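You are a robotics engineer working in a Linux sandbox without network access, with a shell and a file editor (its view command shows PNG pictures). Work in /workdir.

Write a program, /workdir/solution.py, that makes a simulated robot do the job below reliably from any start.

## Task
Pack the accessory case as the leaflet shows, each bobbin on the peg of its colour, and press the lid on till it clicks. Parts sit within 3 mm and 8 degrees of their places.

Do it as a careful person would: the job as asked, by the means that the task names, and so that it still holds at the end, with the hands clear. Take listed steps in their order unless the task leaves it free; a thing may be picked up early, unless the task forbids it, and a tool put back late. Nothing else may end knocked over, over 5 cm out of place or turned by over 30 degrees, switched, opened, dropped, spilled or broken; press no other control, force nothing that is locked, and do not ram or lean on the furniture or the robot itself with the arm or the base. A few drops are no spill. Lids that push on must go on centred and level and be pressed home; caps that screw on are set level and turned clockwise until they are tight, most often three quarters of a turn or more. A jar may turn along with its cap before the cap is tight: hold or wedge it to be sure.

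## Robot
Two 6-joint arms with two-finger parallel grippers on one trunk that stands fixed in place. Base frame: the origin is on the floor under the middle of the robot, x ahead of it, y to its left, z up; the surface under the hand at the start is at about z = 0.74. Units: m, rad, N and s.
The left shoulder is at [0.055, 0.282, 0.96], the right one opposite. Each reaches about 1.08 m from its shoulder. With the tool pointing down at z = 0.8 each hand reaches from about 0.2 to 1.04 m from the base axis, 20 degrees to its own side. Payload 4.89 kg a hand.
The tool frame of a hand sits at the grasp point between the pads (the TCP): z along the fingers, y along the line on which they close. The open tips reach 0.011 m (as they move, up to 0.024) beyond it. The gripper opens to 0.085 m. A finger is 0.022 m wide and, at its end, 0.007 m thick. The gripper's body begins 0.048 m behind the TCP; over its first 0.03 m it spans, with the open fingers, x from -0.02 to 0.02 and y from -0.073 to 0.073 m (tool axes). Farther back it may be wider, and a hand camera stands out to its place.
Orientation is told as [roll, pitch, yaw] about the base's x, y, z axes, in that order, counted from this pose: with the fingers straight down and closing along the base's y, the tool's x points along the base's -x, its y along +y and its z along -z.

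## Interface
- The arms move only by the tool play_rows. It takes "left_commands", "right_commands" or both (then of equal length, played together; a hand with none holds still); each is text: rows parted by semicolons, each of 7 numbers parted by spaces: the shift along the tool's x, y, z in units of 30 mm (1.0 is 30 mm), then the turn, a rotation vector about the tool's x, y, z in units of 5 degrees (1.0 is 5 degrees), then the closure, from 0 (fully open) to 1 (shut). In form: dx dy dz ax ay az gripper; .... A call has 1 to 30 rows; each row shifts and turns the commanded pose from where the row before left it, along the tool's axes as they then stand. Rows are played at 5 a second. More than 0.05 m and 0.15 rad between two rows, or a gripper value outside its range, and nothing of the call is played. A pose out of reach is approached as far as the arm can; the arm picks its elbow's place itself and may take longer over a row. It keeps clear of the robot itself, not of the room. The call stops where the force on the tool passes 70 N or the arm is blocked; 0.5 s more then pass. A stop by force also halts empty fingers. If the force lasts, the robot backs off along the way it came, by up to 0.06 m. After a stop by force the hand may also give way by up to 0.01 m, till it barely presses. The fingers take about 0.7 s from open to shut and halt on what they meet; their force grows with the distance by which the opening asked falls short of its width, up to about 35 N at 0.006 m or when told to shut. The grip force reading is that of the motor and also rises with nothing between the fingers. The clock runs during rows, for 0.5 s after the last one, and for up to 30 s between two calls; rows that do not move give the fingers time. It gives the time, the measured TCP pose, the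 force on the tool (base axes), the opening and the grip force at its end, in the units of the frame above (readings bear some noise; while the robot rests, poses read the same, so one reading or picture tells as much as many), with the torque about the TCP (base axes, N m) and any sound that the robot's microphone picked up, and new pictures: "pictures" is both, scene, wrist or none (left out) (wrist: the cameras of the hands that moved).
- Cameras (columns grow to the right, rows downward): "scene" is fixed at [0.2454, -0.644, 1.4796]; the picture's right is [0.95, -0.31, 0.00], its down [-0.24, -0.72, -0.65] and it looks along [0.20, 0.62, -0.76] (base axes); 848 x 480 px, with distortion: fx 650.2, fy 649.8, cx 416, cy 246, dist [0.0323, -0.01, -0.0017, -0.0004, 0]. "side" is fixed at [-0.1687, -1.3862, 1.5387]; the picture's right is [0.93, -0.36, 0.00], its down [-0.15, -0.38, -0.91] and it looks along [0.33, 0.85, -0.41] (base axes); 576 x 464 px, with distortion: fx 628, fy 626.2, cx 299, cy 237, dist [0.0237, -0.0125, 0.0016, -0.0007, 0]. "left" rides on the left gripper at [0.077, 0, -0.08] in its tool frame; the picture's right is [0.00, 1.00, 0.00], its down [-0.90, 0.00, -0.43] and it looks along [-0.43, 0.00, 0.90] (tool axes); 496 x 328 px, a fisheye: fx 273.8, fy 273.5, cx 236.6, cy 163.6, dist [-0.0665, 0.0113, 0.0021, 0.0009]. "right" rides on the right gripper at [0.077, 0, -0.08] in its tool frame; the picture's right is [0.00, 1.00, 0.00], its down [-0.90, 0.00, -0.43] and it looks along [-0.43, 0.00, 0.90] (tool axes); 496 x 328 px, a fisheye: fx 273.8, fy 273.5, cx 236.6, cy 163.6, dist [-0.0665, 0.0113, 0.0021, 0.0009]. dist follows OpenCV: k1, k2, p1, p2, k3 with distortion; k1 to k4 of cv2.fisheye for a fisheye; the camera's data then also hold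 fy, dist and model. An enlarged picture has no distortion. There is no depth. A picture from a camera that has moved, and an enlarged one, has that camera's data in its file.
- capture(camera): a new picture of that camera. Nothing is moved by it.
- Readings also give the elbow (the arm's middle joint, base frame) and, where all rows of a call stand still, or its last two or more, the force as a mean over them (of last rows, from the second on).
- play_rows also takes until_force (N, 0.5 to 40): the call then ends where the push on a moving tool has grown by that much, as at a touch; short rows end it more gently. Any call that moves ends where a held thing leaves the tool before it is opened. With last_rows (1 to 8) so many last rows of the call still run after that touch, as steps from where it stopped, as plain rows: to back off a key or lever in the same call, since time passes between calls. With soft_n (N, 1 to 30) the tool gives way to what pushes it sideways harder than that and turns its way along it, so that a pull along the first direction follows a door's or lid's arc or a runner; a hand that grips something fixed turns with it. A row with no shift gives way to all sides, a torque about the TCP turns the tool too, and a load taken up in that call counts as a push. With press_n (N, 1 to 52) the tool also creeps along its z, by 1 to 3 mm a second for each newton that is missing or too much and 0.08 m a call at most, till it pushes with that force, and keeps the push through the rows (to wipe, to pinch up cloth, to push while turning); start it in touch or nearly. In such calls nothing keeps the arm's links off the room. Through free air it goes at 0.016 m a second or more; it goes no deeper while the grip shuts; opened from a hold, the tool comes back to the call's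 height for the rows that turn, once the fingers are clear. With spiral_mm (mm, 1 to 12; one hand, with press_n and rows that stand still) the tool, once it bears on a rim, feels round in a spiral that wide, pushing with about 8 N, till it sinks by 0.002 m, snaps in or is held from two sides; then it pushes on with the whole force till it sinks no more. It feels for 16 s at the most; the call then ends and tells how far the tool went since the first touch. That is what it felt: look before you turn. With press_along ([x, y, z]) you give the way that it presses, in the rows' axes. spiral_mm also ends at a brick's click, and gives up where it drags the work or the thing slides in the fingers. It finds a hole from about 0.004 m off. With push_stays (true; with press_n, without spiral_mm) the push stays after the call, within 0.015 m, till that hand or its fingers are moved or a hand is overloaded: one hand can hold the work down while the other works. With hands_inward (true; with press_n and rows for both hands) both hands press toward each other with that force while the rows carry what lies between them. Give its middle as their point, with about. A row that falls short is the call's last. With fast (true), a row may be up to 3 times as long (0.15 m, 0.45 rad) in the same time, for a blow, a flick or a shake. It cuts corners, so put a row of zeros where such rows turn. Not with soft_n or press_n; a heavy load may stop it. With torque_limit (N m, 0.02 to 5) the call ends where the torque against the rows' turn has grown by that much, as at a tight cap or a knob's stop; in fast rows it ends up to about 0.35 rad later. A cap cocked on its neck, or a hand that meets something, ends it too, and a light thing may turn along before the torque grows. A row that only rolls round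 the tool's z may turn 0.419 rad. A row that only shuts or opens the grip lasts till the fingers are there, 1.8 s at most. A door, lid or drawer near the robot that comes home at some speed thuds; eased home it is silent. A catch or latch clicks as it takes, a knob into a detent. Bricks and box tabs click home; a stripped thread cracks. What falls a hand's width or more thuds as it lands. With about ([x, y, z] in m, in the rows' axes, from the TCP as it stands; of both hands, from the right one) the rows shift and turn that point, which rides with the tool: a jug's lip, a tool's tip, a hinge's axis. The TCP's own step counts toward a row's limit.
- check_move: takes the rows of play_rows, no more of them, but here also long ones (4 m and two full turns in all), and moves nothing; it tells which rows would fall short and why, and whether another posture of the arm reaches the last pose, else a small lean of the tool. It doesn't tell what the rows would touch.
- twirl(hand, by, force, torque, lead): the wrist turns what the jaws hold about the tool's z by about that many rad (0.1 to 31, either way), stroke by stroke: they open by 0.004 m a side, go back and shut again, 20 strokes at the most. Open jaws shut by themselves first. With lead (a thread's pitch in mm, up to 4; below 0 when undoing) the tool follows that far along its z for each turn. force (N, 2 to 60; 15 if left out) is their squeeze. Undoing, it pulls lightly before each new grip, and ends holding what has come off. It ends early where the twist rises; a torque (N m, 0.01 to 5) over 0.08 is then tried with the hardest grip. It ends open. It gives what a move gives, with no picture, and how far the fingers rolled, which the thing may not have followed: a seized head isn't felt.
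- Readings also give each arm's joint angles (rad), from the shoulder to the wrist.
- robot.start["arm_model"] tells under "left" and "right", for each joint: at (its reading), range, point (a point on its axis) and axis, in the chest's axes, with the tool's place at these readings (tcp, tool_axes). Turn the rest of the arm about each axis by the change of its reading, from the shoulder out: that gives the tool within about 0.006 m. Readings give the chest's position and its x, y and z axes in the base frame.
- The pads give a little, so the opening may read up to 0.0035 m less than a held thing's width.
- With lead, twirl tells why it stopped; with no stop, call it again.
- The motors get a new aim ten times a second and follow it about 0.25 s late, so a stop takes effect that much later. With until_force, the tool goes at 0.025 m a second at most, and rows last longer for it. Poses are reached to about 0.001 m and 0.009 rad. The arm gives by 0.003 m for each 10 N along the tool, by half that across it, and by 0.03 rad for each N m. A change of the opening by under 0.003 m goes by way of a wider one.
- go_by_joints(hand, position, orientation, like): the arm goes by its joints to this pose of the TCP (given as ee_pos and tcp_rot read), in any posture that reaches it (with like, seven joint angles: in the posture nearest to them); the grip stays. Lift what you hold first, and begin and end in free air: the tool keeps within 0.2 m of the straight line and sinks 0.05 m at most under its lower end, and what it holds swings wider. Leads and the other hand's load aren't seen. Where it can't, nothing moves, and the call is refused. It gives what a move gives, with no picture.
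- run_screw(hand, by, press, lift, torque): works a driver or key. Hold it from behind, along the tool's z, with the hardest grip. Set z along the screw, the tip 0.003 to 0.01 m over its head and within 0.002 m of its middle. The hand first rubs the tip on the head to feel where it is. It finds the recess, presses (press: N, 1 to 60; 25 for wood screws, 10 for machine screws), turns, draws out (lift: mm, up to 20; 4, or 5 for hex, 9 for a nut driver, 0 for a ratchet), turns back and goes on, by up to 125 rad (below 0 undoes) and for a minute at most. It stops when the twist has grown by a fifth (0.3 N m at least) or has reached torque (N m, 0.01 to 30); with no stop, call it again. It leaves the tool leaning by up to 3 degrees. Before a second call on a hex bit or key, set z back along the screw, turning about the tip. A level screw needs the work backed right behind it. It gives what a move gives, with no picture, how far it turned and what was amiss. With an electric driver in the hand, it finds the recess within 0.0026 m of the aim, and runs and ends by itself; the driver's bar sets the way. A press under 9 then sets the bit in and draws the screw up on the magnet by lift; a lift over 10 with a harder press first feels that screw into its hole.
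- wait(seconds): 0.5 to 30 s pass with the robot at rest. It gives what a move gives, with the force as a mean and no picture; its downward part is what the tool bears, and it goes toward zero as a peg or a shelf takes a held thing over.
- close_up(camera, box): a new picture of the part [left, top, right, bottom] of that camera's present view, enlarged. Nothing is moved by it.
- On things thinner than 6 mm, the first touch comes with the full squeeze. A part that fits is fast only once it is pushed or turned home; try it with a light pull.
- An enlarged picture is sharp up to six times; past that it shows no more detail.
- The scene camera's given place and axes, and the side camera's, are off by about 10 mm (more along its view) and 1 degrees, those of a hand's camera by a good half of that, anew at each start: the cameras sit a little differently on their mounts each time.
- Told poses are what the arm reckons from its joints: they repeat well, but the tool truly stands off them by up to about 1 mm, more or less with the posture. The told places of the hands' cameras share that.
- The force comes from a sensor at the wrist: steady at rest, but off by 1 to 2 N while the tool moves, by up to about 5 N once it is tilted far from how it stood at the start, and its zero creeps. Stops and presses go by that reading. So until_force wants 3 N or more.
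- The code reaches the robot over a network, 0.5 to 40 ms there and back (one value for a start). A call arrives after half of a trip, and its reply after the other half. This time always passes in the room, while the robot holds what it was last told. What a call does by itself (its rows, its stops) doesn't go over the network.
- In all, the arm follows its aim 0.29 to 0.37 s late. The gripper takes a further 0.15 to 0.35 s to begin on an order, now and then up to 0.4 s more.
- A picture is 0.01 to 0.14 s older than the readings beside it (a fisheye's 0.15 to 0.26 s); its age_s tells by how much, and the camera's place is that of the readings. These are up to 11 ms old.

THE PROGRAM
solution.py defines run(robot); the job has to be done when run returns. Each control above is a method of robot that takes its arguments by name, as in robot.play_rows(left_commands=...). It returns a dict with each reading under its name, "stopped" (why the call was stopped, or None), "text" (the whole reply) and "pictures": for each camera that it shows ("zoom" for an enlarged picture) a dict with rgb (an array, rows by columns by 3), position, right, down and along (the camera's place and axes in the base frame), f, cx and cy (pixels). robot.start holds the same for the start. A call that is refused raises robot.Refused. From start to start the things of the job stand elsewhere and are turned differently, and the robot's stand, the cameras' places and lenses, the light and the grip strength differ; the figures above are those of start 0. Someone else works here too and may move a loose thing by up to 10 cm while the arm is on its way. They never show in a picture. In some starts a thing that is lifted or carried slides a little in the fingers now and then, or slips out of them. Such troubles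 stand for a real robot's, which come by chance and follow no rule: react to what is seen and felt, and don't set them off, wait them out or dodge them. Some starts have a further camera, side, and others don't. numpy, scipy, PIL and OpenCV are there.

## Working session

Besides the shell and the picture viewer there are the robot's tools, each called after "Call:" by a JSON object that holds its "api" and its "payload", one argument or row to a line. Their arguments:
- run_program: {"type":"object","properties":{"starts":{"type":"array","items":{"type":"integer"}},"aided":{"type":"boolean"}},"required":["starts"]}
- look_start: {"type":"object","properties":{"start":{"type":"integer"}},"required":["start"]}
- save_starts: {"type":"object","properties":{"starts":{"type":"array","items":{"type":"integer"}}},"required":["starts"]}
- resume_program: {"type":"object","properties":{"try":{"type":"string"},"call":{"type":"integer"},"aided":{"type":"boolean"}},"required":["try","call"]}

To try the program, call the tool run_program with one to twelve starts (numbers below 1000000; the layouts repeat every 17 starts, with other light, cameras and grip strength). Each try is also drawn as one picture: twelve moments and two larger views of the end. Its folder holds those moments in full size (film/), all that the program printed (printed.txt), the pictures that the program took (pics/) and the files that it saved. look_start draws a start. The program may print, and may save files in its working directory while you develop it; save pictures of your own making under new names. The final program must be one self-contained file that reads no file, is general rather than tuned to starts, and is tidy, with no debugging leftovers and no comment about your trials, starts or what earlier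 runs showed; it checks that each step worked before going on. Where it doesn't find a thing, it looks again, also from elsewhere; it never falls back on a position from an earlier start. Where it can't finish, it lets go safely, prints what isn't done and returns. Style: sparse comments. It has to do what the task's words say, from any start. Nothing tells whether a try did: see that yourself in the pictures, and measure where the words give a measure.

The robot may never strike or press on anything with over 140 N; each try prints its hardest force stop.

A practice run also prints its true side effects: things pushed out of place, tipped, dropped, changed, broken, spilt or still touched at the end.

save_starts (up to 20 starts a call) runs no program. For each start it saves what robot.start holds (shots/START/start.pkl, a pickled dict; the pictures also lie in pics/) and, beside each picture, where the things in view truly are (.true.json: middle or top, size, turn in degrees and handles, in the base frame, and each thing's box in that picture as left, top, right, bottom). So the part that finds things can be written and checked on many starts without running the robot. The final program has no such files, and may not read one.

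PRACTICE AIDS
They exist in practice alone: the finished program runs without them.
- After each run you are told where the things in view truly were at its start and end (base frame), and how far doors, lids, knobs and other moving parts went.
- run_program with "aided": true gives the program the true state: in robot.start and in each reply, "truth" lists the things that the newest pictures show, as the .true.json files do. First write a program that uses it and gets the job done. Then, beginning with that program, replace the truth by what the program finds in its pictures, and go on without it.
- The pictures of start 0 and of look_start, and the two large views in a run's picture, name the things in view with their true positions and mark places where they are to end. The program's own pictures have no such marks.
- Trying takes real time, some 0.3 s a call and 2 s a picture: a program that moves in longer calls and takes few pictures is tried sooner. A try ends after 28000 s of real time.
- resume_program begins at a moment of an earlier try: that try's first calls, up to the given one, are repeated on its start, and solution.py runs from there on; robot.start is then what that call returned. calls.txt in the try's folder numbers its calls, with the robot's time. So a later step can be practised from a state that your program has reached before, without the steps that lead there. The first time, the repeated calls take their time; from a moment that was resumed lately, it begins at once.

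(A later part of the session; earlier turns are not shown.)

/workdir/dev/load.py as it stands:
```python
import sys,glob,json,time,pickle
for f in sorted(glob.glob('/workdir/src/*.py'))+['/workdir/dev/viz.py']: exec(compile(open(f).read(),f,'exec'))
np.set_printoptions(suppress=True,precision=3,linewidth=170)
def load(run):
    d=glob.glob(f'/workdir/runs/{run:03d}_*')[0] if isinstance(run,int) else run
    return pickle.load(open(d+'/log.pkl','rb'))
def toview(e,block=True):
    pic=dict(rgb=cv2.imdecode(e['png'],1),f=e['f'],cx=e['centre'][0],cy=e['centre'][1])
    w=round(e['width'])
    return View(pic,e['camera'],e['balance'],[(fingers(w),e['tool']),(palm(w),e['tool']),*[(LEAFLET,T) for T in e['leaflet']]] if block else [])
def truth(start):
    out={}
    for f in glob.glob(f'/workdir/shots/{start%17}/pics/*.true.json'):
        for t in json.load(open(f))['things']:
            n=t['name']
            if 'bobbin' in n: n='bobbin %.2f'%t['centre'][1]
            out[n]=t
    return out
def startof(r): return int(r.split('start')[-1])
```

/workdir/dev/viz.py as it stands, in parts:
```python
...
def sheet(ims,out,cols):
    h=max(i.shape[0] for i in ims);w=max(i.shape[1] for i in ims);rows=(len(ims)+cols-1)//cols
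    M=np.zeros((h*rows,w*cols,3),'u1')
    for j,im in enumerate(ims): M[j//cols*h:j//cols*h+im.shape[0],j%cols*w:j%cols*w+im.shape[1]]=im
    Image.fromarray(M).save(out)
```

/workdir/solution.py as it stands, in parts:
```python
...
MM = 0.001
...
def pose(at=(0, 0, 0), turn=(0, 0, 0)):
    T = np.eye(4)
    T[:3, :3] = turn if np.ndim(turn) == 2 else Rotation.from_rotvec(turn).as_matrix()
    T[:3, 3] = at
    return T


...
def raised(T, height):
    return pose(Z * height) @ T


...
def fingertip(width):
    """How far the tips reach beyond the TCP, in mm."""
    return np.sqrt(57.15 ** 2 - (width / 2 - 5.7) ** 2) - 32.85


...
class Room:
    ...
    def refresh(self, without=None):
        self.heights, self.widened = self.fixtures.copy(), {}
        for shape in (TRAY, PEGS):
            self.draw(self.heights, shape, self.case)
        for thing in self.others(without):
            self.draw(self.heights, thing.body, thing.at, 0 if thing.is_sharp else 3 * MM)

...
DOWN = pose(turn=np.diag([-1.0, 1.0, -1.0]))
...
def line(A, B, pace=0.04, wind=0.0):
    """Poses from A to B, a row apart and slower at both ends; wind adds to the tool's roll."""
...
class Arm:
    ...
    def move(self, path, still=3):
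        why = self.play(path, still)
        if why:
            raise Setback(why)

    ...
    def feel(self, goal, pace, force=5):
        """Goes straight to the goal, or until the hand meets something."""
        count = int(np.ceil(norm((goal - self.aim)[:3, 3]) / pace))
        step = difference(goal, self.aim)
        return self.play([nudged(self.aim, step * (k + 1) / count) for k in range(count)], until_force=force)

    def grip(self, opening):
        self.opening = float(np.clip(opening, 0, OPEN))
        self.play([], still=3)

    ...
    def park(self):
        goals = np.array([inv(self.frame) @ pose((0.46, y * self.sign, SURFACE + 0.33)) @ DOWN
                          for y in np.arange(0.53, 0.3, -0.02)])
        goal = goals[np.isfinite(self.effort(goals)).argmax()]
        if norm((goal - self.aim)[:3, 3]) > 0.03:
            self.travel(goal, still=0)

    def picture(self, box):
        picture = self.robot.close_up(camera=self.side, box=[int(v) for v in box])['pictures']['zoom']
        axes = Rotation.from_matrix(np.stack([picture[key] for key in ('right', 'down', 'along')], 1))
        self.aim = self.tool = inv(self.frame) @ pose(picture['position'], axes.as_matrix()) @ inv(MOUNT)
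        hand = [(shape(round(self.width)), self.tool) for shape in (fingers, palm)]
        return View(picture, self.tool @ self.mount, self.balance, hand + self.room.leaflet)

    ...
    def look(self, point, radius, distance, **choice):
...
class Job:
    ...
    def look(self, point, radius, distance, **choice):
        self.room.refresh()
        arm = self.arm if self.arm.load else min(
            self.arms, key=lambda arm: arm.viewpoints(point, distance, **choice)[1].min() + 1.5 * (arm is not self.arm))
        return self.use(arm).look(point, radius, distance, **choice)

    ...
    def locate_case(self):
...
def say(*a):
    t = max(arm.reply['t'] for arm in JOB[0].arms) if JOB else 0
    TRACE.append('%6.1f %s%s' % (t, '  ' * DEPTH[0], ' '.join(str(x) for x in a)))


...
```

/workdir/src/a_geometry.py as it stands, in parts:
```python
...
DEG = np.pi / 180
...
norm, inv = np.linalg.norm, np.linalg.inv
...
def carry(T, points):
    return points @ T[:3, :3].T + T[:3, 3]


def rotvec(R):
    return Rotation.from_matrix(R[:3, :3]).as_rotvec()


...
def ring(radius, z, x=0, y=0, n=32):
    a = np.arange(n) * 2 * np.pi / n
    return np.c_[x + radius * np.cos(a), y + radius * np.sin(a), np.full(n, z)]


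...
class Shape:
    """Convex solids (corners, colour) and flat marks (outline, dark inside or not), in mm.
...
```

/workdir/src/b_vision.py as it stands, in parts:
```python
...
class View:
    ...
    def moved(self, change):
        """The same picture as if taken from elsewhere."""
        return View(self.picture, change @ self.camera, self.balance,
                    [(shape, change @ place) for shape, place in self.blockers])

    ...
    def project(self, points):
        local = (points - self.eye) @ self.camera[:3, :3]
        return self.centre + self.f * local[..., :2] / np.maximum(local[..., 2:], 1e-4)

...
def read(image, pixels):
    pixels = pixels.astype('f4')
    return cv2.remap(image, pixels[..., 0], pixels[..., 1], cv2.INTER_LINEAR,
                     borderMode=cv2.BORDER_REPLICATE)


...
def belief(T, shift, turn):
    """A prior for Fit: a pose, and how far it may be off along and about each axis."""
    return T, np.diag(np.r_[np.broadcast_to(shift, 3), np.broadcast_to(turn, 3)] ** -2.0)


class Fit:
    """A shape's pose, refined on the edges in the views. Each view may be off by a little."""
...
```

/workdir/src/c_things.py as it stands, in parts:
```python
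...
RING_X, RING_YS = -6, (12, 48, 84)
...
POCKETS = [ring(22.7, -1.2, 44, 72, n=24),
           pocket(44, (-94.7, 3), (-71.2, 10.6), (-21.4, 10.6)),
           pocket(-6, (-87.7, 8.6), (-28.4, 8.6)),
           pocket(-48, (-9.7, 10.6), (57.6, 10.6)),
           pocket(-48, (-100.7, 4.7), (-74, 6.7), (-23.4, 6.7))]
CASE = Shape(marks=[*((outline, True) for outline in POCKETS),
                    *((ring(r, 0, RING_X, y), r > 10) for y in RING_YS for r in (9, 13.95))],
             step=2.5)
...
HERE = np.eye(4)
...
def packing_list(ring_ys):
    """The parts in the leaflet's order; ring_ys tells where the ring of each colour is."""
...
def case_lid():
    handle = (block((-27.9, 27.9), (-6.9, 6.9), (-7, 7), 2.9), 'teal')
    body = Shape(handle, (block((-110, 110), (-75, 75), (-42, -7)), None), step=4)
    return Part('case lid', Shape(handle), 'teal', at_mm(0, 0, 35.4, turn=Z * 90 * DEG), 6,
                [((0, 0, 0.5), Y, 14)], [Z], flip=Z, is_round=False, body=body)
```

View /workdir/view/a.png

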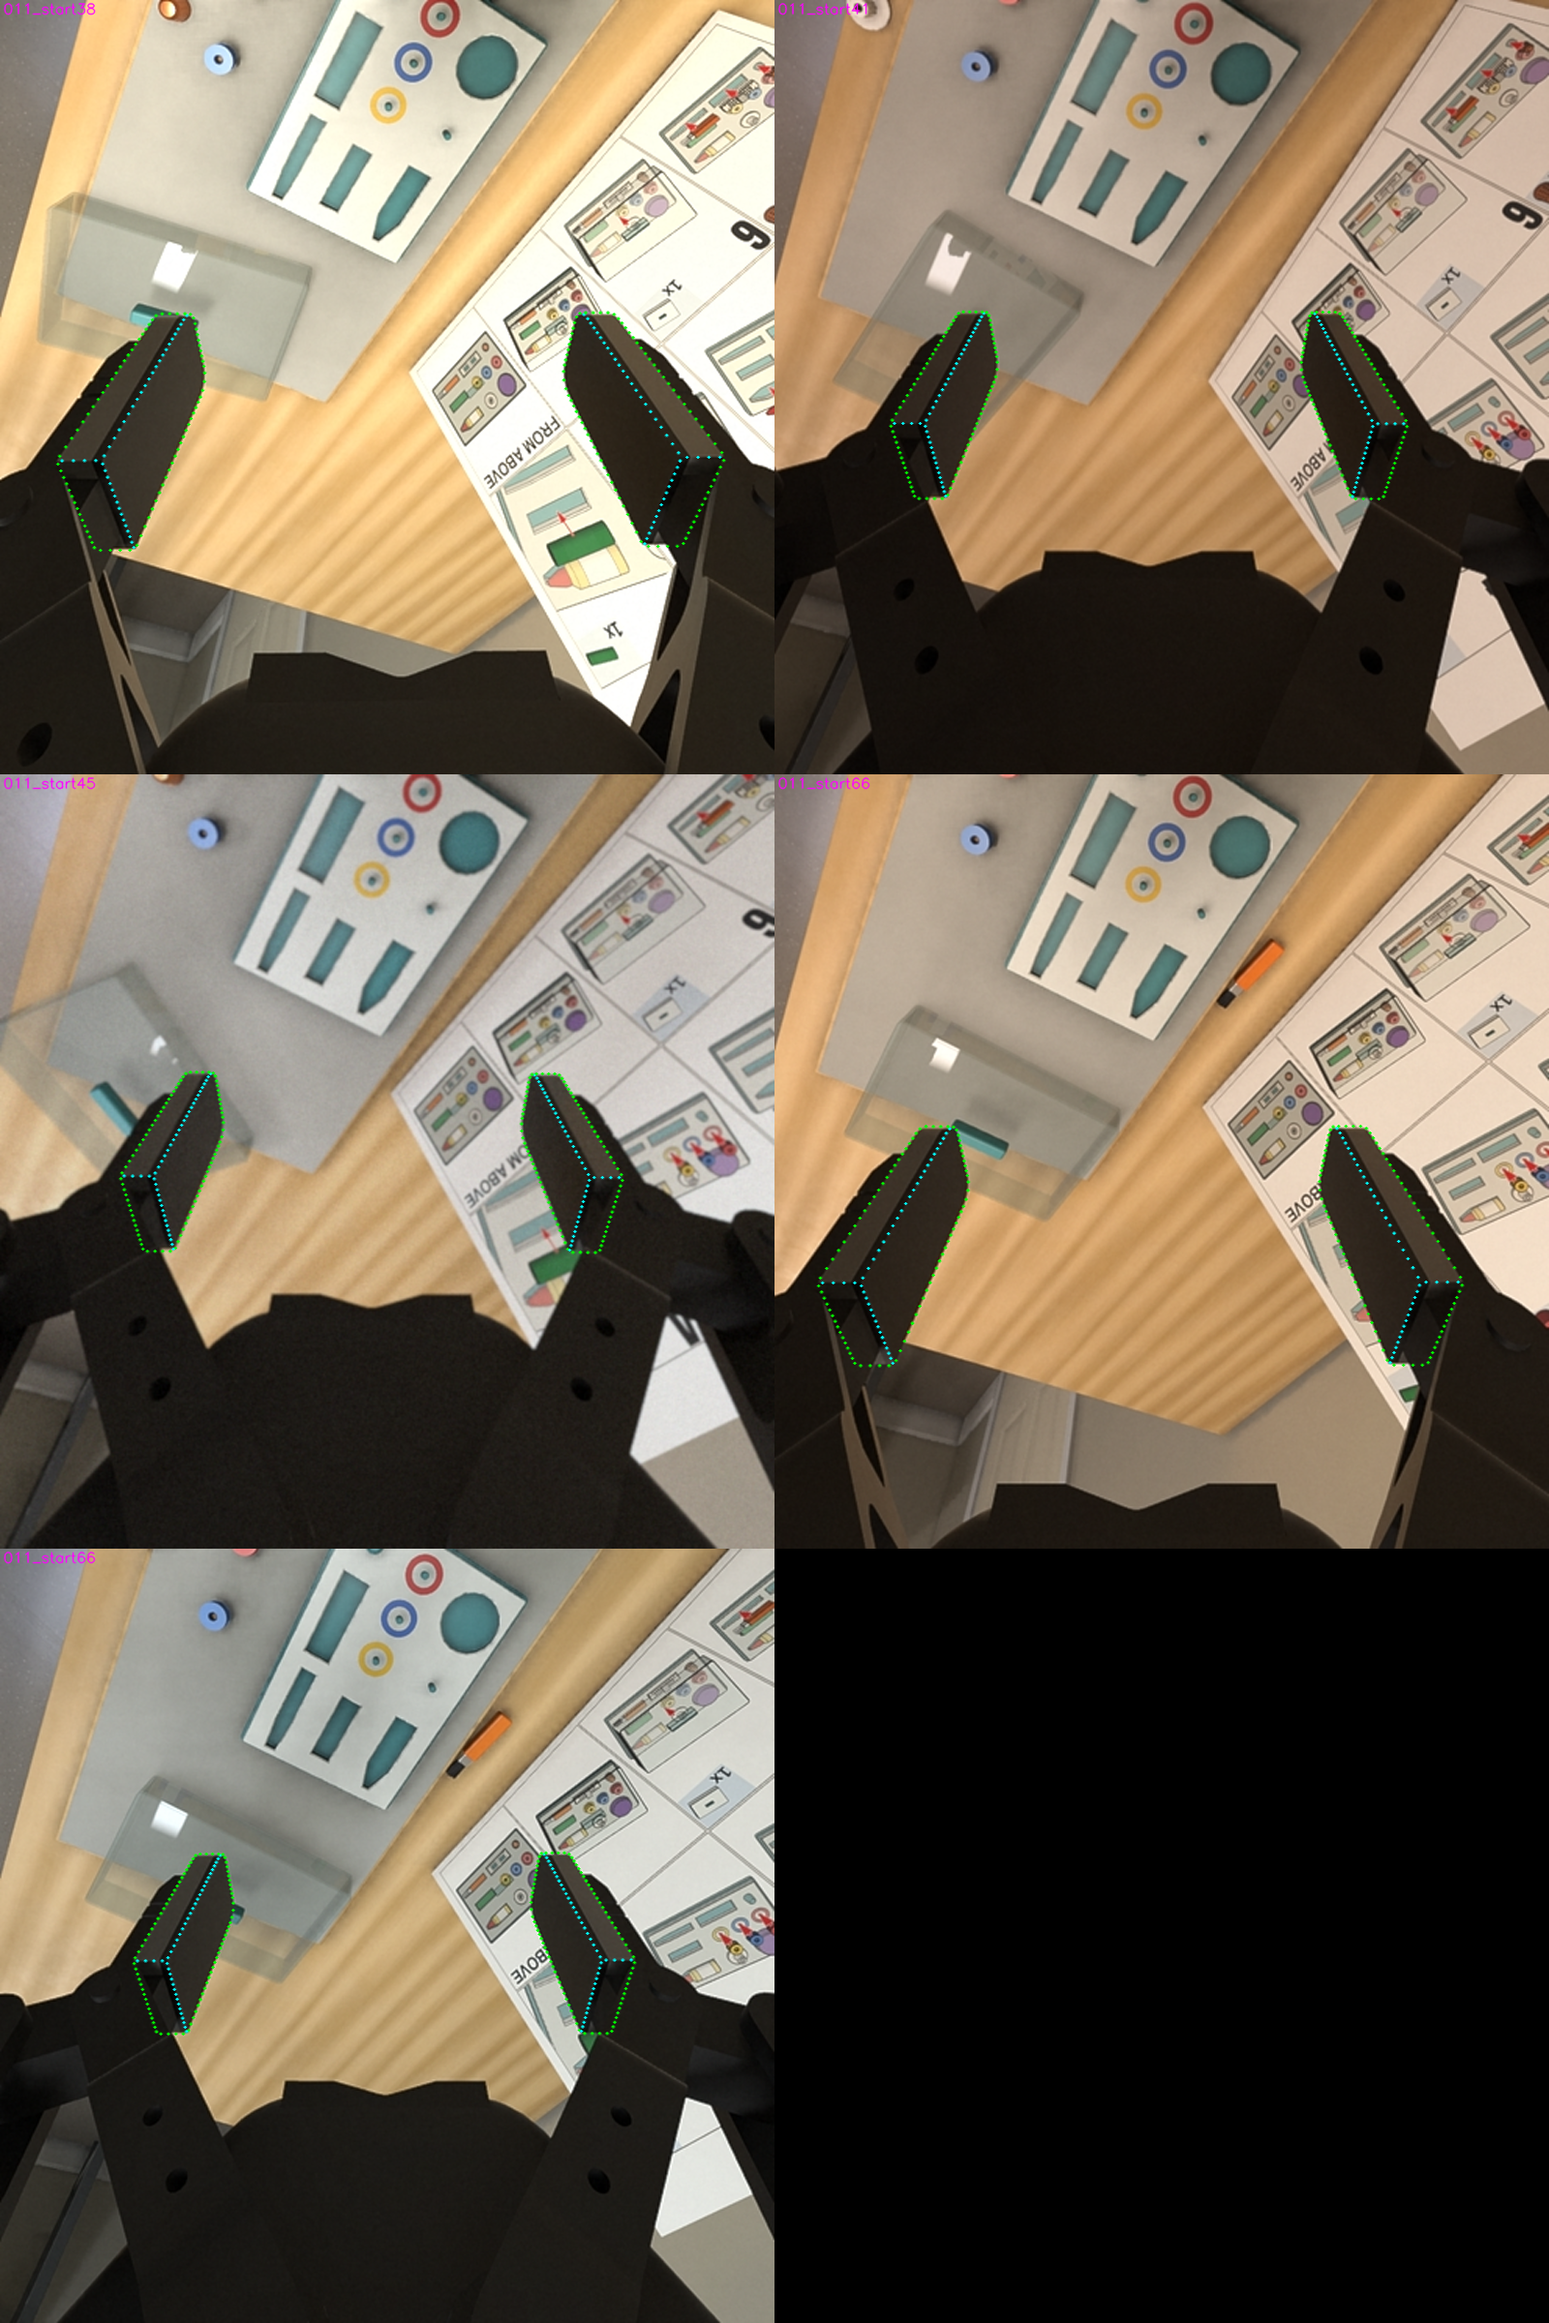

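```bash
cd /workdir; cat dev/viz.py; for s in 45 66 41; do head -3 runs/011_start$s/calls.txt | cut -c1-200; ls runs/011_start$s/pics | head -4; done; cat runs/011_start45/pics/$(ls runs/011_start45/pics | grep json | sed -n 6p)
```

```text
import pickle,inspect
from PIL import Image,ImageDraw
def overlay(view,items,scale=1,label=''):
    im=cv2.resize(view.rgb,None,fx=scale,fy=scale,interpolation=cv2.INTER_CUBIC).copy()
    for k,(shape,T) in enumerate(items):
        e,o=visible_edges(view,shape,T,[],1500)
        if len(e)==0: continue
        for p,oo in zip(view.project(carry(T,e[:,:3])),o):
            cv2.circle(im,tuple(int(v) for v in ((p+.5)*scale-.5)*16),16,(0,255,0) if oo else (0,255,255),-1,cv2.LINE_AA,4)
    if label: cv2.putText(im,label,(3,14),0,.5,(255,0,255),1,cv2.LINE_AA)
    return im
def sheet(ims,out,cols):
    h=max(i.shape[0] for i in ims);w=max(i.shape[1] for i in ims);rows=(len(ims)+cols-1)//cols
    M=np.zeros((h*rows,w*cols,3),'u1')
    for j,im in enumerate(ims): M[j//cols*h:j//cols*h+im.shape[0],j%cols*w:j%cols*w+im.shape[1]]=im
    Image.fromarray(M).save(out)
1 0.3 s check_move
2 4.1 s play_rows
3 4.2 s check_move
000_left.json
000_left.png
000_right.json
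000_right.png
1 0.2 s check_move
2 4.0 s play_rows
3 4.0 s check_move
000_left.json
000_left.png
000_right.json
000_right.png
1 0.2 s check_move
2 3.3 s play_rows
3 3.3 s check_move
000_left.json
000_left.png
000_right.json
000_right.png
{"position": [0.4357, 0.0039, 1.1124], "right": [0.0128, 0.9999, 0.0021], "down": [0.9018, -0.0125, 0.4321], "along": [0.432, -0.0036, -0.9019], "f": 519.6, "cx": 249.5, "cy": 388.8, "age_s": 0.245}
```

```bash
cd /workdir; cat > dev/t_z.py <<'EOF'
exec(open('/workdir/dev/load.py').read())
np.set_printoptions(precision=1)
for run in sys.argv[1:]:
    D=load('runs/'+run);L=D['log'];fr,mount,bal=D['arms']['left']
    print(run, fr[:3,3]*1e3)
    n=0
    for i,e in enumerate(L):
        if e['side']!='left': continue
        if i in (1,2,3) or any(k=='case' for k,_ in e['fits']):
            v=toview(e); cam=inv(fr)@e['case']@e['tool']@mount
            v=v.moved(cam@inv(v.camera))
            T=next((T for k,T in e['fits'] if k=='case'),HERE)
            P={p.name:p.shape for p in [case_lid(),*packing_list(dict(yellow=12,blue=48,red=84))]}
            oth=[(P[k],A) for k,A in e['things'].items() if A is not None]
            if e['load']: oth.append((P[e['load'][0]],e['tool']@e['load'][1]))
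            f=Fit([v],CASE,T,(3,2,1,1,.5,.5),oth,belief(T,0.03,0.1),900)
            print(i,e['by'][1],'eye',v.eye*1e3,'case',f.T[:3,3]*1e3,rotvec(f.T)/DEG,'%.2f'%f.score)
            n+=1
            if n>13: break
EOF
OMP_NUM_THREADS=1 timeout 500 python dev/t_z.py 011_start45 011_start41; python - <<'EOF'
import json
for s in (45,41,38,66):
    print(open(f'/workdir/runs/011_start{s}/pics/000_left.json').read())
EOF
```

```text
011_start45 [520.    4.5 765.3]
1 look eye [-90.   -0.9 359.4] case [-0.2  0.1  0.4] [0.  0.6 0. ] 0.95
2 look eye [-43.2 -82.2 359.5] case [0.1 0.1 0.3] [-0.3  0.4 -0. ] 0.93
3 look eye [-40.9  79.8 359.9] case [ 0.  -0.1  0.4] [0.3 0.6 0. ] 0.99
17 align eye [  45.  -165.3  100.4] case [-0.1  2.5  1. ] [-0.2 -0.1 -0. ] 0.88
19 align eye [  42.8 -167.2   76. ] case [0.  2.7 1.1] [-0.3  0.1 -0.1] 0.81
21 align eye [  42.9 -165.7   76. ] case [-0.1  2.9  1. ] [-0.3  0.1 -0.1] 0.82
23 align eye [  42.5 -165.    96.5] case [-1.8  8.9  0.7] [-0.2 -0.1 -0.4] 0.85
25 align eye [  41.1 -156.6  103.9] case [-1.8  9.1  0.6] [-0.2  0.  -0.3] 0.87
27 align eye [  41.  -156.6   81.3] case [-1.7  8.9  0.8] [-0.3  0.  -0.4] 0.83
28 pack eye [  38.5 -188.8  137.4] case [-1.1 10.4  0.9] [-0.3 -0.  -0.2] 0.90
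29 look eye [-57.2 -50.2 180.2] case [0.4 8.6 0.4] [ 0.3  1.5 -0.1] 0.91
32 align eye [ 44.7  35.2 149.7] case [-0.7  7.3  0.9] [ 0.8 -0.1 -0.4] 0.93
34 align eye [ 43.8  35.8 126.4] case [-0.8  7.2  0.6] [ 0.7 -0.1 -0.3] 0.92
35 pack eye [ 41.8  36.6 186.6] case [0.1 8.2 5.2] [ 2.4 -5.2 -0.9] 0.72
011_start41 [519.8 -95.4 768.1]
1 look eye [-88.7  -0.4 359.6] case [-0.1  0.1  0.2] [-0.1  0.3 -0. ] 1.00
2 look eye [-40.5 -84.  359.7] case [ 0.1 -0.1  0.5] [-0.2  0.4  0. ] 1.00
3 look eye [-40.4  82.5 359.5] case [ 0.  -0.1 -0. ] [0.2 0.4 0. ] 1.00
17 align eye [  42.4 -168.1   94. ] case [0.6 0.6 0.2] [-0.   0.1 -0. ] 0.91
19 align eye [  45.1 -166.4   71. ] case [0.8 0.9 0.2] [-0.1  0.2 -0. ] 0.84
20 pack eye [  44.5 -202.1  123. ] case [0.7 0.6 0.6] [-0.1  0.1  0.1] 0.88
21 look eye [-52.5 -84.3 178.3] case [ 1.   0.3 -0.1] [0.5 0.6 0.2] 0.97
26 align eye [-14.9 -42.  150.8] case [ 0.9  0.5 -0.5] [0.4 0.5 0. ] 0.97
28 align eye [-14.8 -44.6 134.5] case [0.7 0.3 0. ] [0.2 0.2 0.1] 0.97
29 pack eye [-15.8 -46.  186.4] case [ 0.4  0.5 -1.1] [1.  0.9 0. ] 0.98
30 look eye [ -5.6 102.6 182.3] case [ 0.9 -0.3  0.3] [0.4 0.4 0.1] 0.93
35 align eye [ -8.9 -22.2 120.4] case [0.9 0.5 0.5] [-0.1  0.4  0.1] 0.94
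37 align eye [-10.3 -22.3  97.9] case [0.7 0.1 0.7] [-0.   0.4  0.1] 0.91
38 pack eye [-18.2 -38.5 154.7] case [0.7 0.1 0.8] [-0.1  1.   0.1] 0.92
{"position": [0.4869, 0.3248, 1.114], "right": [0.002, 1.0, 0.0002], "down": [0.9023, -0.0019, 0.4311], "along": [0.4311, -0.0006, -0.9023], "f": 273.8, "cx": 236.6, "cy": 163.6, "fy": 273.5, "dist": [-0.0665, 0.0113, 0.0021, 0.0009], "model": "fisheye", "age_s": 0.22}
{"position": [0.5912, 0.2995, 1.1478], "right": [-0.0006, 1.0, 0.0005], "down": [0.9034, 0.0003, 0.4289], "along": [0.4289, 0.0007, -0.9034], "f": 273.8, "cx": 236.6, "cy": 163.6, "fy": 273.5, "dist": [-0.0665, 0.0113, 0.0021, 0.0009], "model": "fisheye", "age_s": 0.217}
{"position": [0.4702, 0.1186, 1.1752], "right": [-0.001, 1.0, 0.001], "down": [0.9024, 0.0006, 0.431], "along": [0.431, 0.0013, -0.9024], "f": 273.8, "cx": 236.6, "cy": 163.6, "fy": 273.5, "dist": [-0.0665, 0.0113, 0.0021, 0.0009], "model": "fisheye", "age_s": 0.245}
{"position": [0.4534, 0.363, 1.1311], "right": [-0.0024, 1.0, -0.001], "down": [0.9038, 0.0026, 0.4279], "along": [0.4279, 0.0001, -0.9038], "f": 273.8, "cx": 236.6, "cy": 163.6, "fy": 273.5, "dist": [-0.0665, 0.0113, 0.0021, 0.0009], "model": "fisheye", "age_s": 0.209}
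```

```bash
cd /workdir; cp -r src /tmp/src_v4; cat build.py; cat > dev/x_cal.py <<'EOF'


def _do(job):
    arm = job.arm
    job.arms[1].park()
    job.locate_case()
    job.room.refresh()
    job.room.heights[:] = 0.06
    job.room.widened = {}
    for yaw, lean, dist in [(0, -10, 0.22), (90, -30, 0.25), (-90, -30, 0.25), (90, 20, 0.25), (-90, 20, 0.25), (0, -30, 0.25)]:
        try:
            arm.look(np.zeros(3), 0.13, dist, yaws=[yaw], leans=[lean])
        except Setback as e:
            say('no view', yaw, lean, e)
    arm.look(np.zeros(3), 0.13, 0.3, yaws=[0], leans=[0])
    for w in (60, 30, 15):
        arm.grip(w)
        arm.picture((80, 130, 400, 328))
    arm.grip(0)
    for spot in ((18, -58), (18, 40)):
        tool = pose((spot[0] * MM, spot[1] * MM, fingertip(0) * MM), Z * 90 * DEG) @ DOWN
        arm.move(line(arm.aim, raised(tool, 0.03)))
        arm.move(line(arm.aim, raised(tool, 0.008)))
        arm.feel(raised(tool, -0.006), 1.2 * MM, 4)
        say('touch', arm.width, (arm.tool - tool)[2, 3] / MM, arm.reply['left_ft_force'])
        print('touch %.2f base z %.1f F %.1f' % ((arm.tool - tool)[2, 3] / MM, (arm.frame @ arm.tool)[2, 3] / MM - fingertip(0), arm.reply['left_ft_force'][2]))
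        arm.picture((80, 130, 400, 328))
        arm.move(line(arm.aim, raised(tool, 0.03)))
    arm.move(line(arm.aim, raised(tool, 0.1)))


Job.do = _do
EOF
python build.py log; cat dev/x_cal.py >> solution.py; python -c "import ast;ast.parse(open('solution.py').read())"
```

```text
import sys,glob
src='\n\n'.join(open(f).read().rstrip('\n')+'\n' for f in sorted(glob.glob('/workdir/src/*.py')))
for extra in sys.argv[1:]:
    src+='\n\n'+open(f'/workdir/dev/{extra}.py').read()
open('/workdir/solution.py','w').write(src)
print(len(src.splitlines()),'lines')
1804 lines
```

Call:
{"api": "run_program", "payload": {
  "starts": [45,66,38,41,47,42],
  "aided": true
}}

```text
start 45: the program ran to its end; ended at 99 s after 59 calls; force stops 0; side effects: none; picture: runs/012_start45/film.png
truly, at the start (base frame, m): plastic bobbin middle [0.39, 0.045, 0.767], turned -90.0 degrees; plastic bobbin middle [0.39, -0.015, 0.767], turned -90.0 degrees; plastic bobbin middle [0.39, 0.105, 0.767], turned -90.0 degrees; spool stopper middle [0.303, 0.151, 0.748], turned -58.0 degrees; copper thimble middle [0.35, 0.009, 0.763], turned -97.0 degrees; tape measure middle [0.497, 0.334, 0.755], turned -49.0 degrees; oil dropper middle [0.363, 0.249, 0.789], turned 174.0 degrees; needle tube middle [0.58, 0.255, 0.765], turned 127.0 degrees; buttonhole slide middle [0.423, 0.231, 0.761], turned -112.0 degrees; cleaning brush middle [0.496, 0.203, 0.76], turned -38.0 degrees; case lid middle [0.413, -0.276, 0.777], turned -37.0 degrees; accessory case middle [0.52, 0.005, 0.767], turned -90.0 degrees; accessory board middle [0.475, 0.005, 0.753], turned -90.0 degrees; accessory leaflet middle [0.752, 0.036, 0.873], turned -94.0 degrees
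truly, at the end (base frame, m): plastic bobbin middle [0.39, 0.045, 0.767], turned -90.0 degrees; plastic bobbin middle [0.39, -0.015, 0.767], turned -90.0 degrees; plastic bobbin middle [0.39, 0.105, 0.767], turned -90.0 degrees; spool stopper middle [0.303, 0.151, 0.748], turned -58.0 degrees; copper thimble middle [0.35, 0.009, 0.763], turned -97.0 degrees; tape measure middle [0.497, 0.334, 0.755], turned -49.0 degrees; oil dropper middle [0.363, 0.249, 0.789], turned 174.0 degrees; needle tube middle [0.58, 0.255, 0.765], turned 128.0 degrees; buttonhole slide middle [0.423, 0.231, 0.761], turned -112.0 degrees; cleaning brush middle [0.496, 0.203, 0.76], turned -38.0 degrees; case lid middle [0.413, -0.276, 0.777], turned -37.0 degrees
touch 0.73 base z 766.0 F 1.6
touch 0.71 base z 766.0 F 1.2
t 99 cpu 2

start 66: the program ran to its end; ended at 101 s after 59 calls; force stops 0; side effects: none; picture: runs/012_start66/film.png
truly, at the start (base frame, m): plastic bobbin middle [0.54, 0.045, 0.767], turned -90.0 degrees; plastic bobbin middle [0.54, -0.015, 0.767], turned -90.0 degrees; plastic bobbin middle [0.54, 0.105, 0.767], turned -90.0 degrees; spool stopper middle [0.467, 0.017, 0.757], turned 121.0 degrees; copper thimble middle [0.687, 0.357, 0.75], turned -150.0 degrees; tape measure middle [0.467, 0.297, 0.758], turned 102.0 degrees; oil dropper middle [0.477, 0.119, 0.789], turned -120.0 degrees; needle tube middle [0.73, 0.255, 0.765], turned 155.0 degrees; buttonhole slide middle [0.551, 0.186, 0.761], turned -118.0 degrees; cleaning brush middle [0.788, -0.011, 0.746], turned -98.0 degrees; case lid middle [0.644, -0.262, 0.777], turned 176.0 degrees; accessory board middle [0.625, 0.005, 0.753], turned -90.0 degrees; accessory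 case middle [0.67, 0.005, 0.767], turned -90.0 degrees
truly, at the end (base frame, m): plastic bobbin middle [0.54, 0.045, 0.767], turned -90.0 degrees; plastic bobbin middle [0.54, -0.015, 0.767], turned -90.0 degrees; plastic bobbin middle [0.54, 0.105, 0.767], turned -90.0 degrees; spool stopper middle [0.467, 0.017, 0.757], turned 121.0 degrees; copper thimble middle [0.687, 0.357, 0.75], turned -150.0 degrees; tape measure middle [0.467, 0.297, 0.758], turned 102.0 degrees; oil dropper middle [0.477, 0.119, 0.789], turned -120.0 degrees; needle tube middle [0.73, 0.255, 0.765], turned 155.0 degrees; buttonhole slide middle [0.551, 0.186, 0.761], turned -118.0 degrees; cleaning brush middle [0.788, -0.011, 0.746], turned -98.0 degrees; case lid middle [0.644, -0.262, 0.777], turned 176.0 degrees
touch -0.21 base z 767.3 F 1.0
touch -0.21 base z 767.3 F 0.4
t 101 cpu 2

start 38: the program ran to its end; ended at 99 s after 59 calls; force stops 0; side effects: none; picture: runs/012_start38/film.png
truly, at the start (base frame, m): plastic bobbin middle [0.39, -0.055, 0.767], turned -90.0 degrees; plastic bobbin middle [0.39, -0.115, 0.767], turned -90.0 degrees; plastic bobbin middle [0.39, 0.005, 0.767], turned -90.0 degrees; spool stopper middle [0.468, 0.151, 0.761], turned -14.0 degrees; copper thimble middle [0.347, -0.101, 0.763], turned -109.0 degrees; tape measure middle [0.545, 0.251, 0.748], turned 8.0 degrees; oil dropper middle [0.345, 0.019, 0.789], turned 84.0 degrees; needle tube middle [0.58, 0.155, 0.765], turned 139.0 degrees; buttonhole slide middle [0.433, 0.232, 0.757], turned -97.0 degrees; cleaning brush middle [0.365, 0.195, 0.76], turned -128.0 degrees; case lid middle [0.435, -0.341, 0.777], turned -171.0 degrees; accessory leaflet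 middle [0.785, -0.116, 0.873], turned -92.0 degrees; accessory case middle [0.52, -0.095, 0.767], turned -90.0 degrees; accessory board middle [0.475, -0.095, 0.753], turned -90.0 degrees
truly, at the end (base frame, m): plastic bobbin middle [0.39, -0.055, 0.767], turned -90.0 degrees; plastic bobbin middle [0.39, -0.115, 0.767], turned -90.0 degrees; plastic bobbin middle [0.39, 0.005, 0.767], turned -90.0 degrees; spool stopper middle [0.468, 0.151, 0.761], turned -14.0 degrees; copper thimble middle [0.347, -0.101, 0.763], turned -109.0 degrees; tape measure middle [0.545, 0.251, 0.748], turned 8.0 degrees; oil dropper middle [0.345, 0.019, 0.789], turned 84.0 degrees; needle tube middle [0.58, 0.155, 0.765], turned 139.0 degrees; buttonhole slide middle [0.433, 0.232, 0.757], turned -97.0 degrees; cleaning brush middle [0.365, 0.195, 0.76], turned -128.0 degrees; case lid middle [0.435, -0.341, 0.777], turned -171.0 degrees
touch 0.10 base z 768.1 F 0.8
touch 0.24 base z 768.2 F 0.6
t 99 cpu 2

start 41: the program ran to its end; ended at 98 s after 59 calls; force stops 0; side effects: none; picture: runs/012_start41/film.png
truly, at the start (base frame, m): plastic bobbin middle [0.39, -0.055, 0.767], turned -90.0 degrees; plastic bobbin middle [0.39, -0.115, 0.767], turned -90.0 degrees; plastic bobbin middle [0.39, 0.005, 0.767], turned -90.0 degrees; spool stopper middle [0.297, -0.123, 0.748], turned -120.0 degrees; copper thimble middle [0.404, 0.178, 0.763], turned -139.0 degrees; tape measure middle [0.316, 0.055, 0.758], turned 93.0 degrees; oil dropper middle [0.478, 0.17, 0.789], turned 76.0 degrees; needle tube middle [0.58, 0.155, 0.765], turned 155.0 degrees; buttonhole slide middle [0.503, 0.125, 0.761], turned -5.0 degrees; cleaning brush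 middle [0.361, 0.243, 0.747], turned 36.0 degrees; case lid middle [0.464, -0.366, 0.777], turned 82.0 degrees; accessory leaflet middle [0.796, -0.091, 0.873], turned -84.0 degrees; accessory case middle [0.52, -0.095, 0.767], turned -90.0 degrees
truly, at the end (base frame, m): plastic bobbin middle [0.39, -0.055, 0.767], turned -90.0 degrees; plastic bobbin middle [0.39, -0.115, 0.767], turned -90.0 degrees; plastic bobbin middle [0.39, 0.005, 0.767], turned -90.0 degrees; spool stopper middle [0.297, -0.123, 0.748], turned -120.0 degrees; copper thimble middle [0.404, 0.178, 0.763], turned -139.0 degrees; tape measure middle [0.316, 0.055, 0.758], turned 93.0 degrees; oil dropper middle [0.478, 0.17, 0.789], turned 76.0 degrees; needle tube middle [0.58, 0.155, 0.765], turned 154.0 degrees; buttonhole slide middle [0.503, 0.125, 0.761], turned -5.0 degrees; cleaning brush middle [0.361, 0.243, 0.747], turned 36.0 degrees; case lid middle [0.464, -0.366, 0.777], turned 82.0 degrees
touch 0.27 base z 768.3 F 0.3
touch -0.02 base z 768.0 F 0.2
t 98 cpu 2

start 47: the program ran to its end; ended at 102 s after 59 calls; force stops 0; side effects: none; picture: runs/012_start47/film.png
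truly, at the start (base frame, m): plastic bobbin middle [0.44, 0.045, 0.767], turned -90.0 degrees; plastic bobbin middle [0.44, -0.015, 0.767], turned -90.0 degrees; plastic bobbin middle [0.44, 0.105, 0.767], turned -90.0 degrees; spool stopper middle [0.521, 0.161, 0.761], turned 159.0 degrees; copper thimble middle [0.47, 0.18, 0.763], turned -105.0 degrees; tape measure middle [0.394, 0.234, 0.761], turned 21.0 degrees; oil dropper middle [0.386, 0.115, 0.789], turned 40.0 degrees; needle tube middle [0.63, 0.255, 0.765], turned 124.0 degrees; buttonhole slide middle [0.477, 0.266, 0.761], turned -179.0 degrees; cleaning brush middle [0.696, 0.313, 0.755], turned 29.0 degrees; case lid middle [0.458, -0.27, 0.776], turned 22.0 degrees; accessory case middle [0.57, 0.005, 0.767], turned -90.0 degrees; accessory leaflet middle [0.844, -0.045, 0.873], turned -77.0 degrees; accessory board middle [0.525, 0.005, 0.753], turned -90.0 degrees
truly, at the end (base frame, m): plastic bobbin middle [0.44, 0.045, 0.767], turned -90.0 degrees; plastic bobbin middle [0.44, -0.015, 0.767], turned -90.0 degrees; plastic bobbin middle [0.44, 0.105, 0.767], turned -90.0 degrees; spool stopper middle [0.521, 0.161, 0.761], turned 159.0 degrees; copper thimble middle [0.47, 0.18, 0.763], turned -105.0 degrees; tape measure middle [0.394, 0.234, 0.761], turned 21.0 degrees; oil dropper middle [0.386, 0.115, 0.789], turned 40.0 degrees; needle tube middle [0.63, 0.255, 0.765], turned 124.0 degrees; buttonhole slide middle [0.477, 0.266, 0.761], turned -179.0 degrees; cleaning brush middle [0.697, 0.313, 0.755], turned 29.0 degrees; case lid middle [0.458, -0.27, 0.776], turned 22.0 degrees
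touch -0.17 base z 768.3 F 0.4
touch -0.51 base z 767.9 F 0.5
t 102 cpu 2

start 42: the program ran to its end; ended at 99 s after 59 calls; force stops 0; side effects: none; picture: runs/012_start42/film.png
truly, at the start (base frame, m): plastic bobbin middle [0.39, 0.045, 0.767], turned -90.0 degrees; plastic bobbin middle [0.39, -0.015, 0.767], turned -90.0 degrees; plastic bobbin middle [0.39, 0.105, 0.767], turned -90.0 degrees; spool stopper middle [0.346, -0.063, 0.761], turned 177.0 degrees; copper thimble middle [0.367, 0.357, 0.75], turned 66.0 degrees; tape measure middle [0.5, 0.268, 0.761], turned 110.0 degrees; oil dropper middle [0.613, 0.348, 0.776], turned -165.0 degrees; needle tube middle [0.58, 0.255, 0.765], turned 149.0 degrees; buttonhole slide middle [0.312, 0.021, 0.757], turned 115.0 degrees; cleaning brush middle [0.504, 0.164, 0.76], turned 55.0 degrees; case lid middle [0.442, -0.252, 0.777], turned 147.0 degrees; accessory leaflet middle [0.775, -0.041, 0.873], turned -80.0 degrees; accessory case middle [0.52, 0.005, 0.767], turned -90.0 degrees; accessory board middle [0.475, 0.005, 0.753], turned -90.0 degrees
truly, at the end (base frame, m): plastic bobbin middle [0.39, 0.045, 0.767], turned -90.0 degrees; plastic bobbin middle [0.39, -0.015, 0.767], turned -90.0 degrees; plastic bobbin middle [0.39, 0.105, 0.767], turned -90.0 degrees; spool stopper middle [0.346, -0.063, 0.761], turned 177.0 degrees; copper thimble middle [0.367, 0.357, 0.75], turned 66.0 degrees; tape measure middle [0.5, 0.268, 0.761], turned 110.0 degrees; oil dropper middle [0.613, 0.348, 0.776], turned -165.0 degrees; needle tube middle [0.58, 0.255, 0.765], turned 149.0 degrees; buttonhole slide middle [0.312, 0.021, 0.757], turned 115.0 degrees; cleaning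 brush middle [0.504, 0.164, 0.76], turned 55.0 degrees; case lid middle [0.442, -0.252, 0.777], turned 147.0 degrees
touch 0.23 base z 768.1 F 1.2
touch 0.37 base z 768.3 F 0.8
t 99 cpu 2
```

```bash
cd /workdir; python build.py log >/dev/null; cat > dev/x_pocket.py <<'EOF'
exec(open('/workdir/dev/load.py').read())
top=[o*(1,1,0) for o in POCKETS]
rings=[(ring(r, 0, RING_X, y), r > 10) for y in RING_YS for r in (9, 13.95)]
TOP=Shape(marks=[*((o,True) for o in top),*rings],step=2.5)
FLOOR=Shape(marks=[(o-6*Z,True) for o in top],step=2.5)
ims=[]
for run,i in (('011_start41',26),('011_start38',17),('011_start41',21),('011_start38',26)):
    e=load('runs/'+run)['log'][i]; v=toview(e)
    P={p.name:p.shape for p in [case_lid(),*packing_list(dict(yellow=12,blue=48,red=84))]}
    oth=[(P[k],A) for k,A in e['things'].items() if A is not None]
    if e['load']: oth.append((P[e['load'][0]],e['tool']@e['load'][1]))
    f=Fit([v],TOP,e['tray'],(2,1,1,.5,.5),oth,belief(e['tray'],0.003,0.01),900)
    print(e['by'][1],v.size,v.eye*1e3,f.T[:3,3]*1e3,rotvec(f.T)/DEG,f.score)
    s=800/max(v.size)
    im=cv2.resize(v.rgb,None,fx=s,fy=s,interpolation=cv2.INTER_CUBIC).copy()
    for sh,c in ((TOP,(255,0,0)),(FLOOR,(255,255,0))):
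        for p in v.project(carry(f.T,sh.edges[:,:3])):
            cv2.circle(im,tuple(int(x) for x in ((p+.5)*s-.5)*16),14,c,-1,cv2.LINE_AA,4)
    ims.append(im)
sheet(ims,'view/a.png',2)
EOF
OMP_NUM_THREADS=1 timeout 200 python dev/x_pocket.py
```

```text
align [496 496] [-14.853 -41.974 150.793] [ 0.89   0.717 -1.158] [ 0.583  0.509 -0.032] 0.859925935113123
align [496 496] [  45.679 -159.34    85.027] [ 0.012  0.557 -0.467] [ 0.369 -0.463 -0.161] 0.8291725393542908
look [496 496] [-52.504 -84.296 178.292] [ 0.916  0.377 -1.006] [0.387 0.467 0.135] 0.9144183096404362
align [496 496] [ 40.78   17.331 106.439] [-0.749 -0.602 -1.209] [ 0.312 -0.275  0.178] 0.9127747162035748
```

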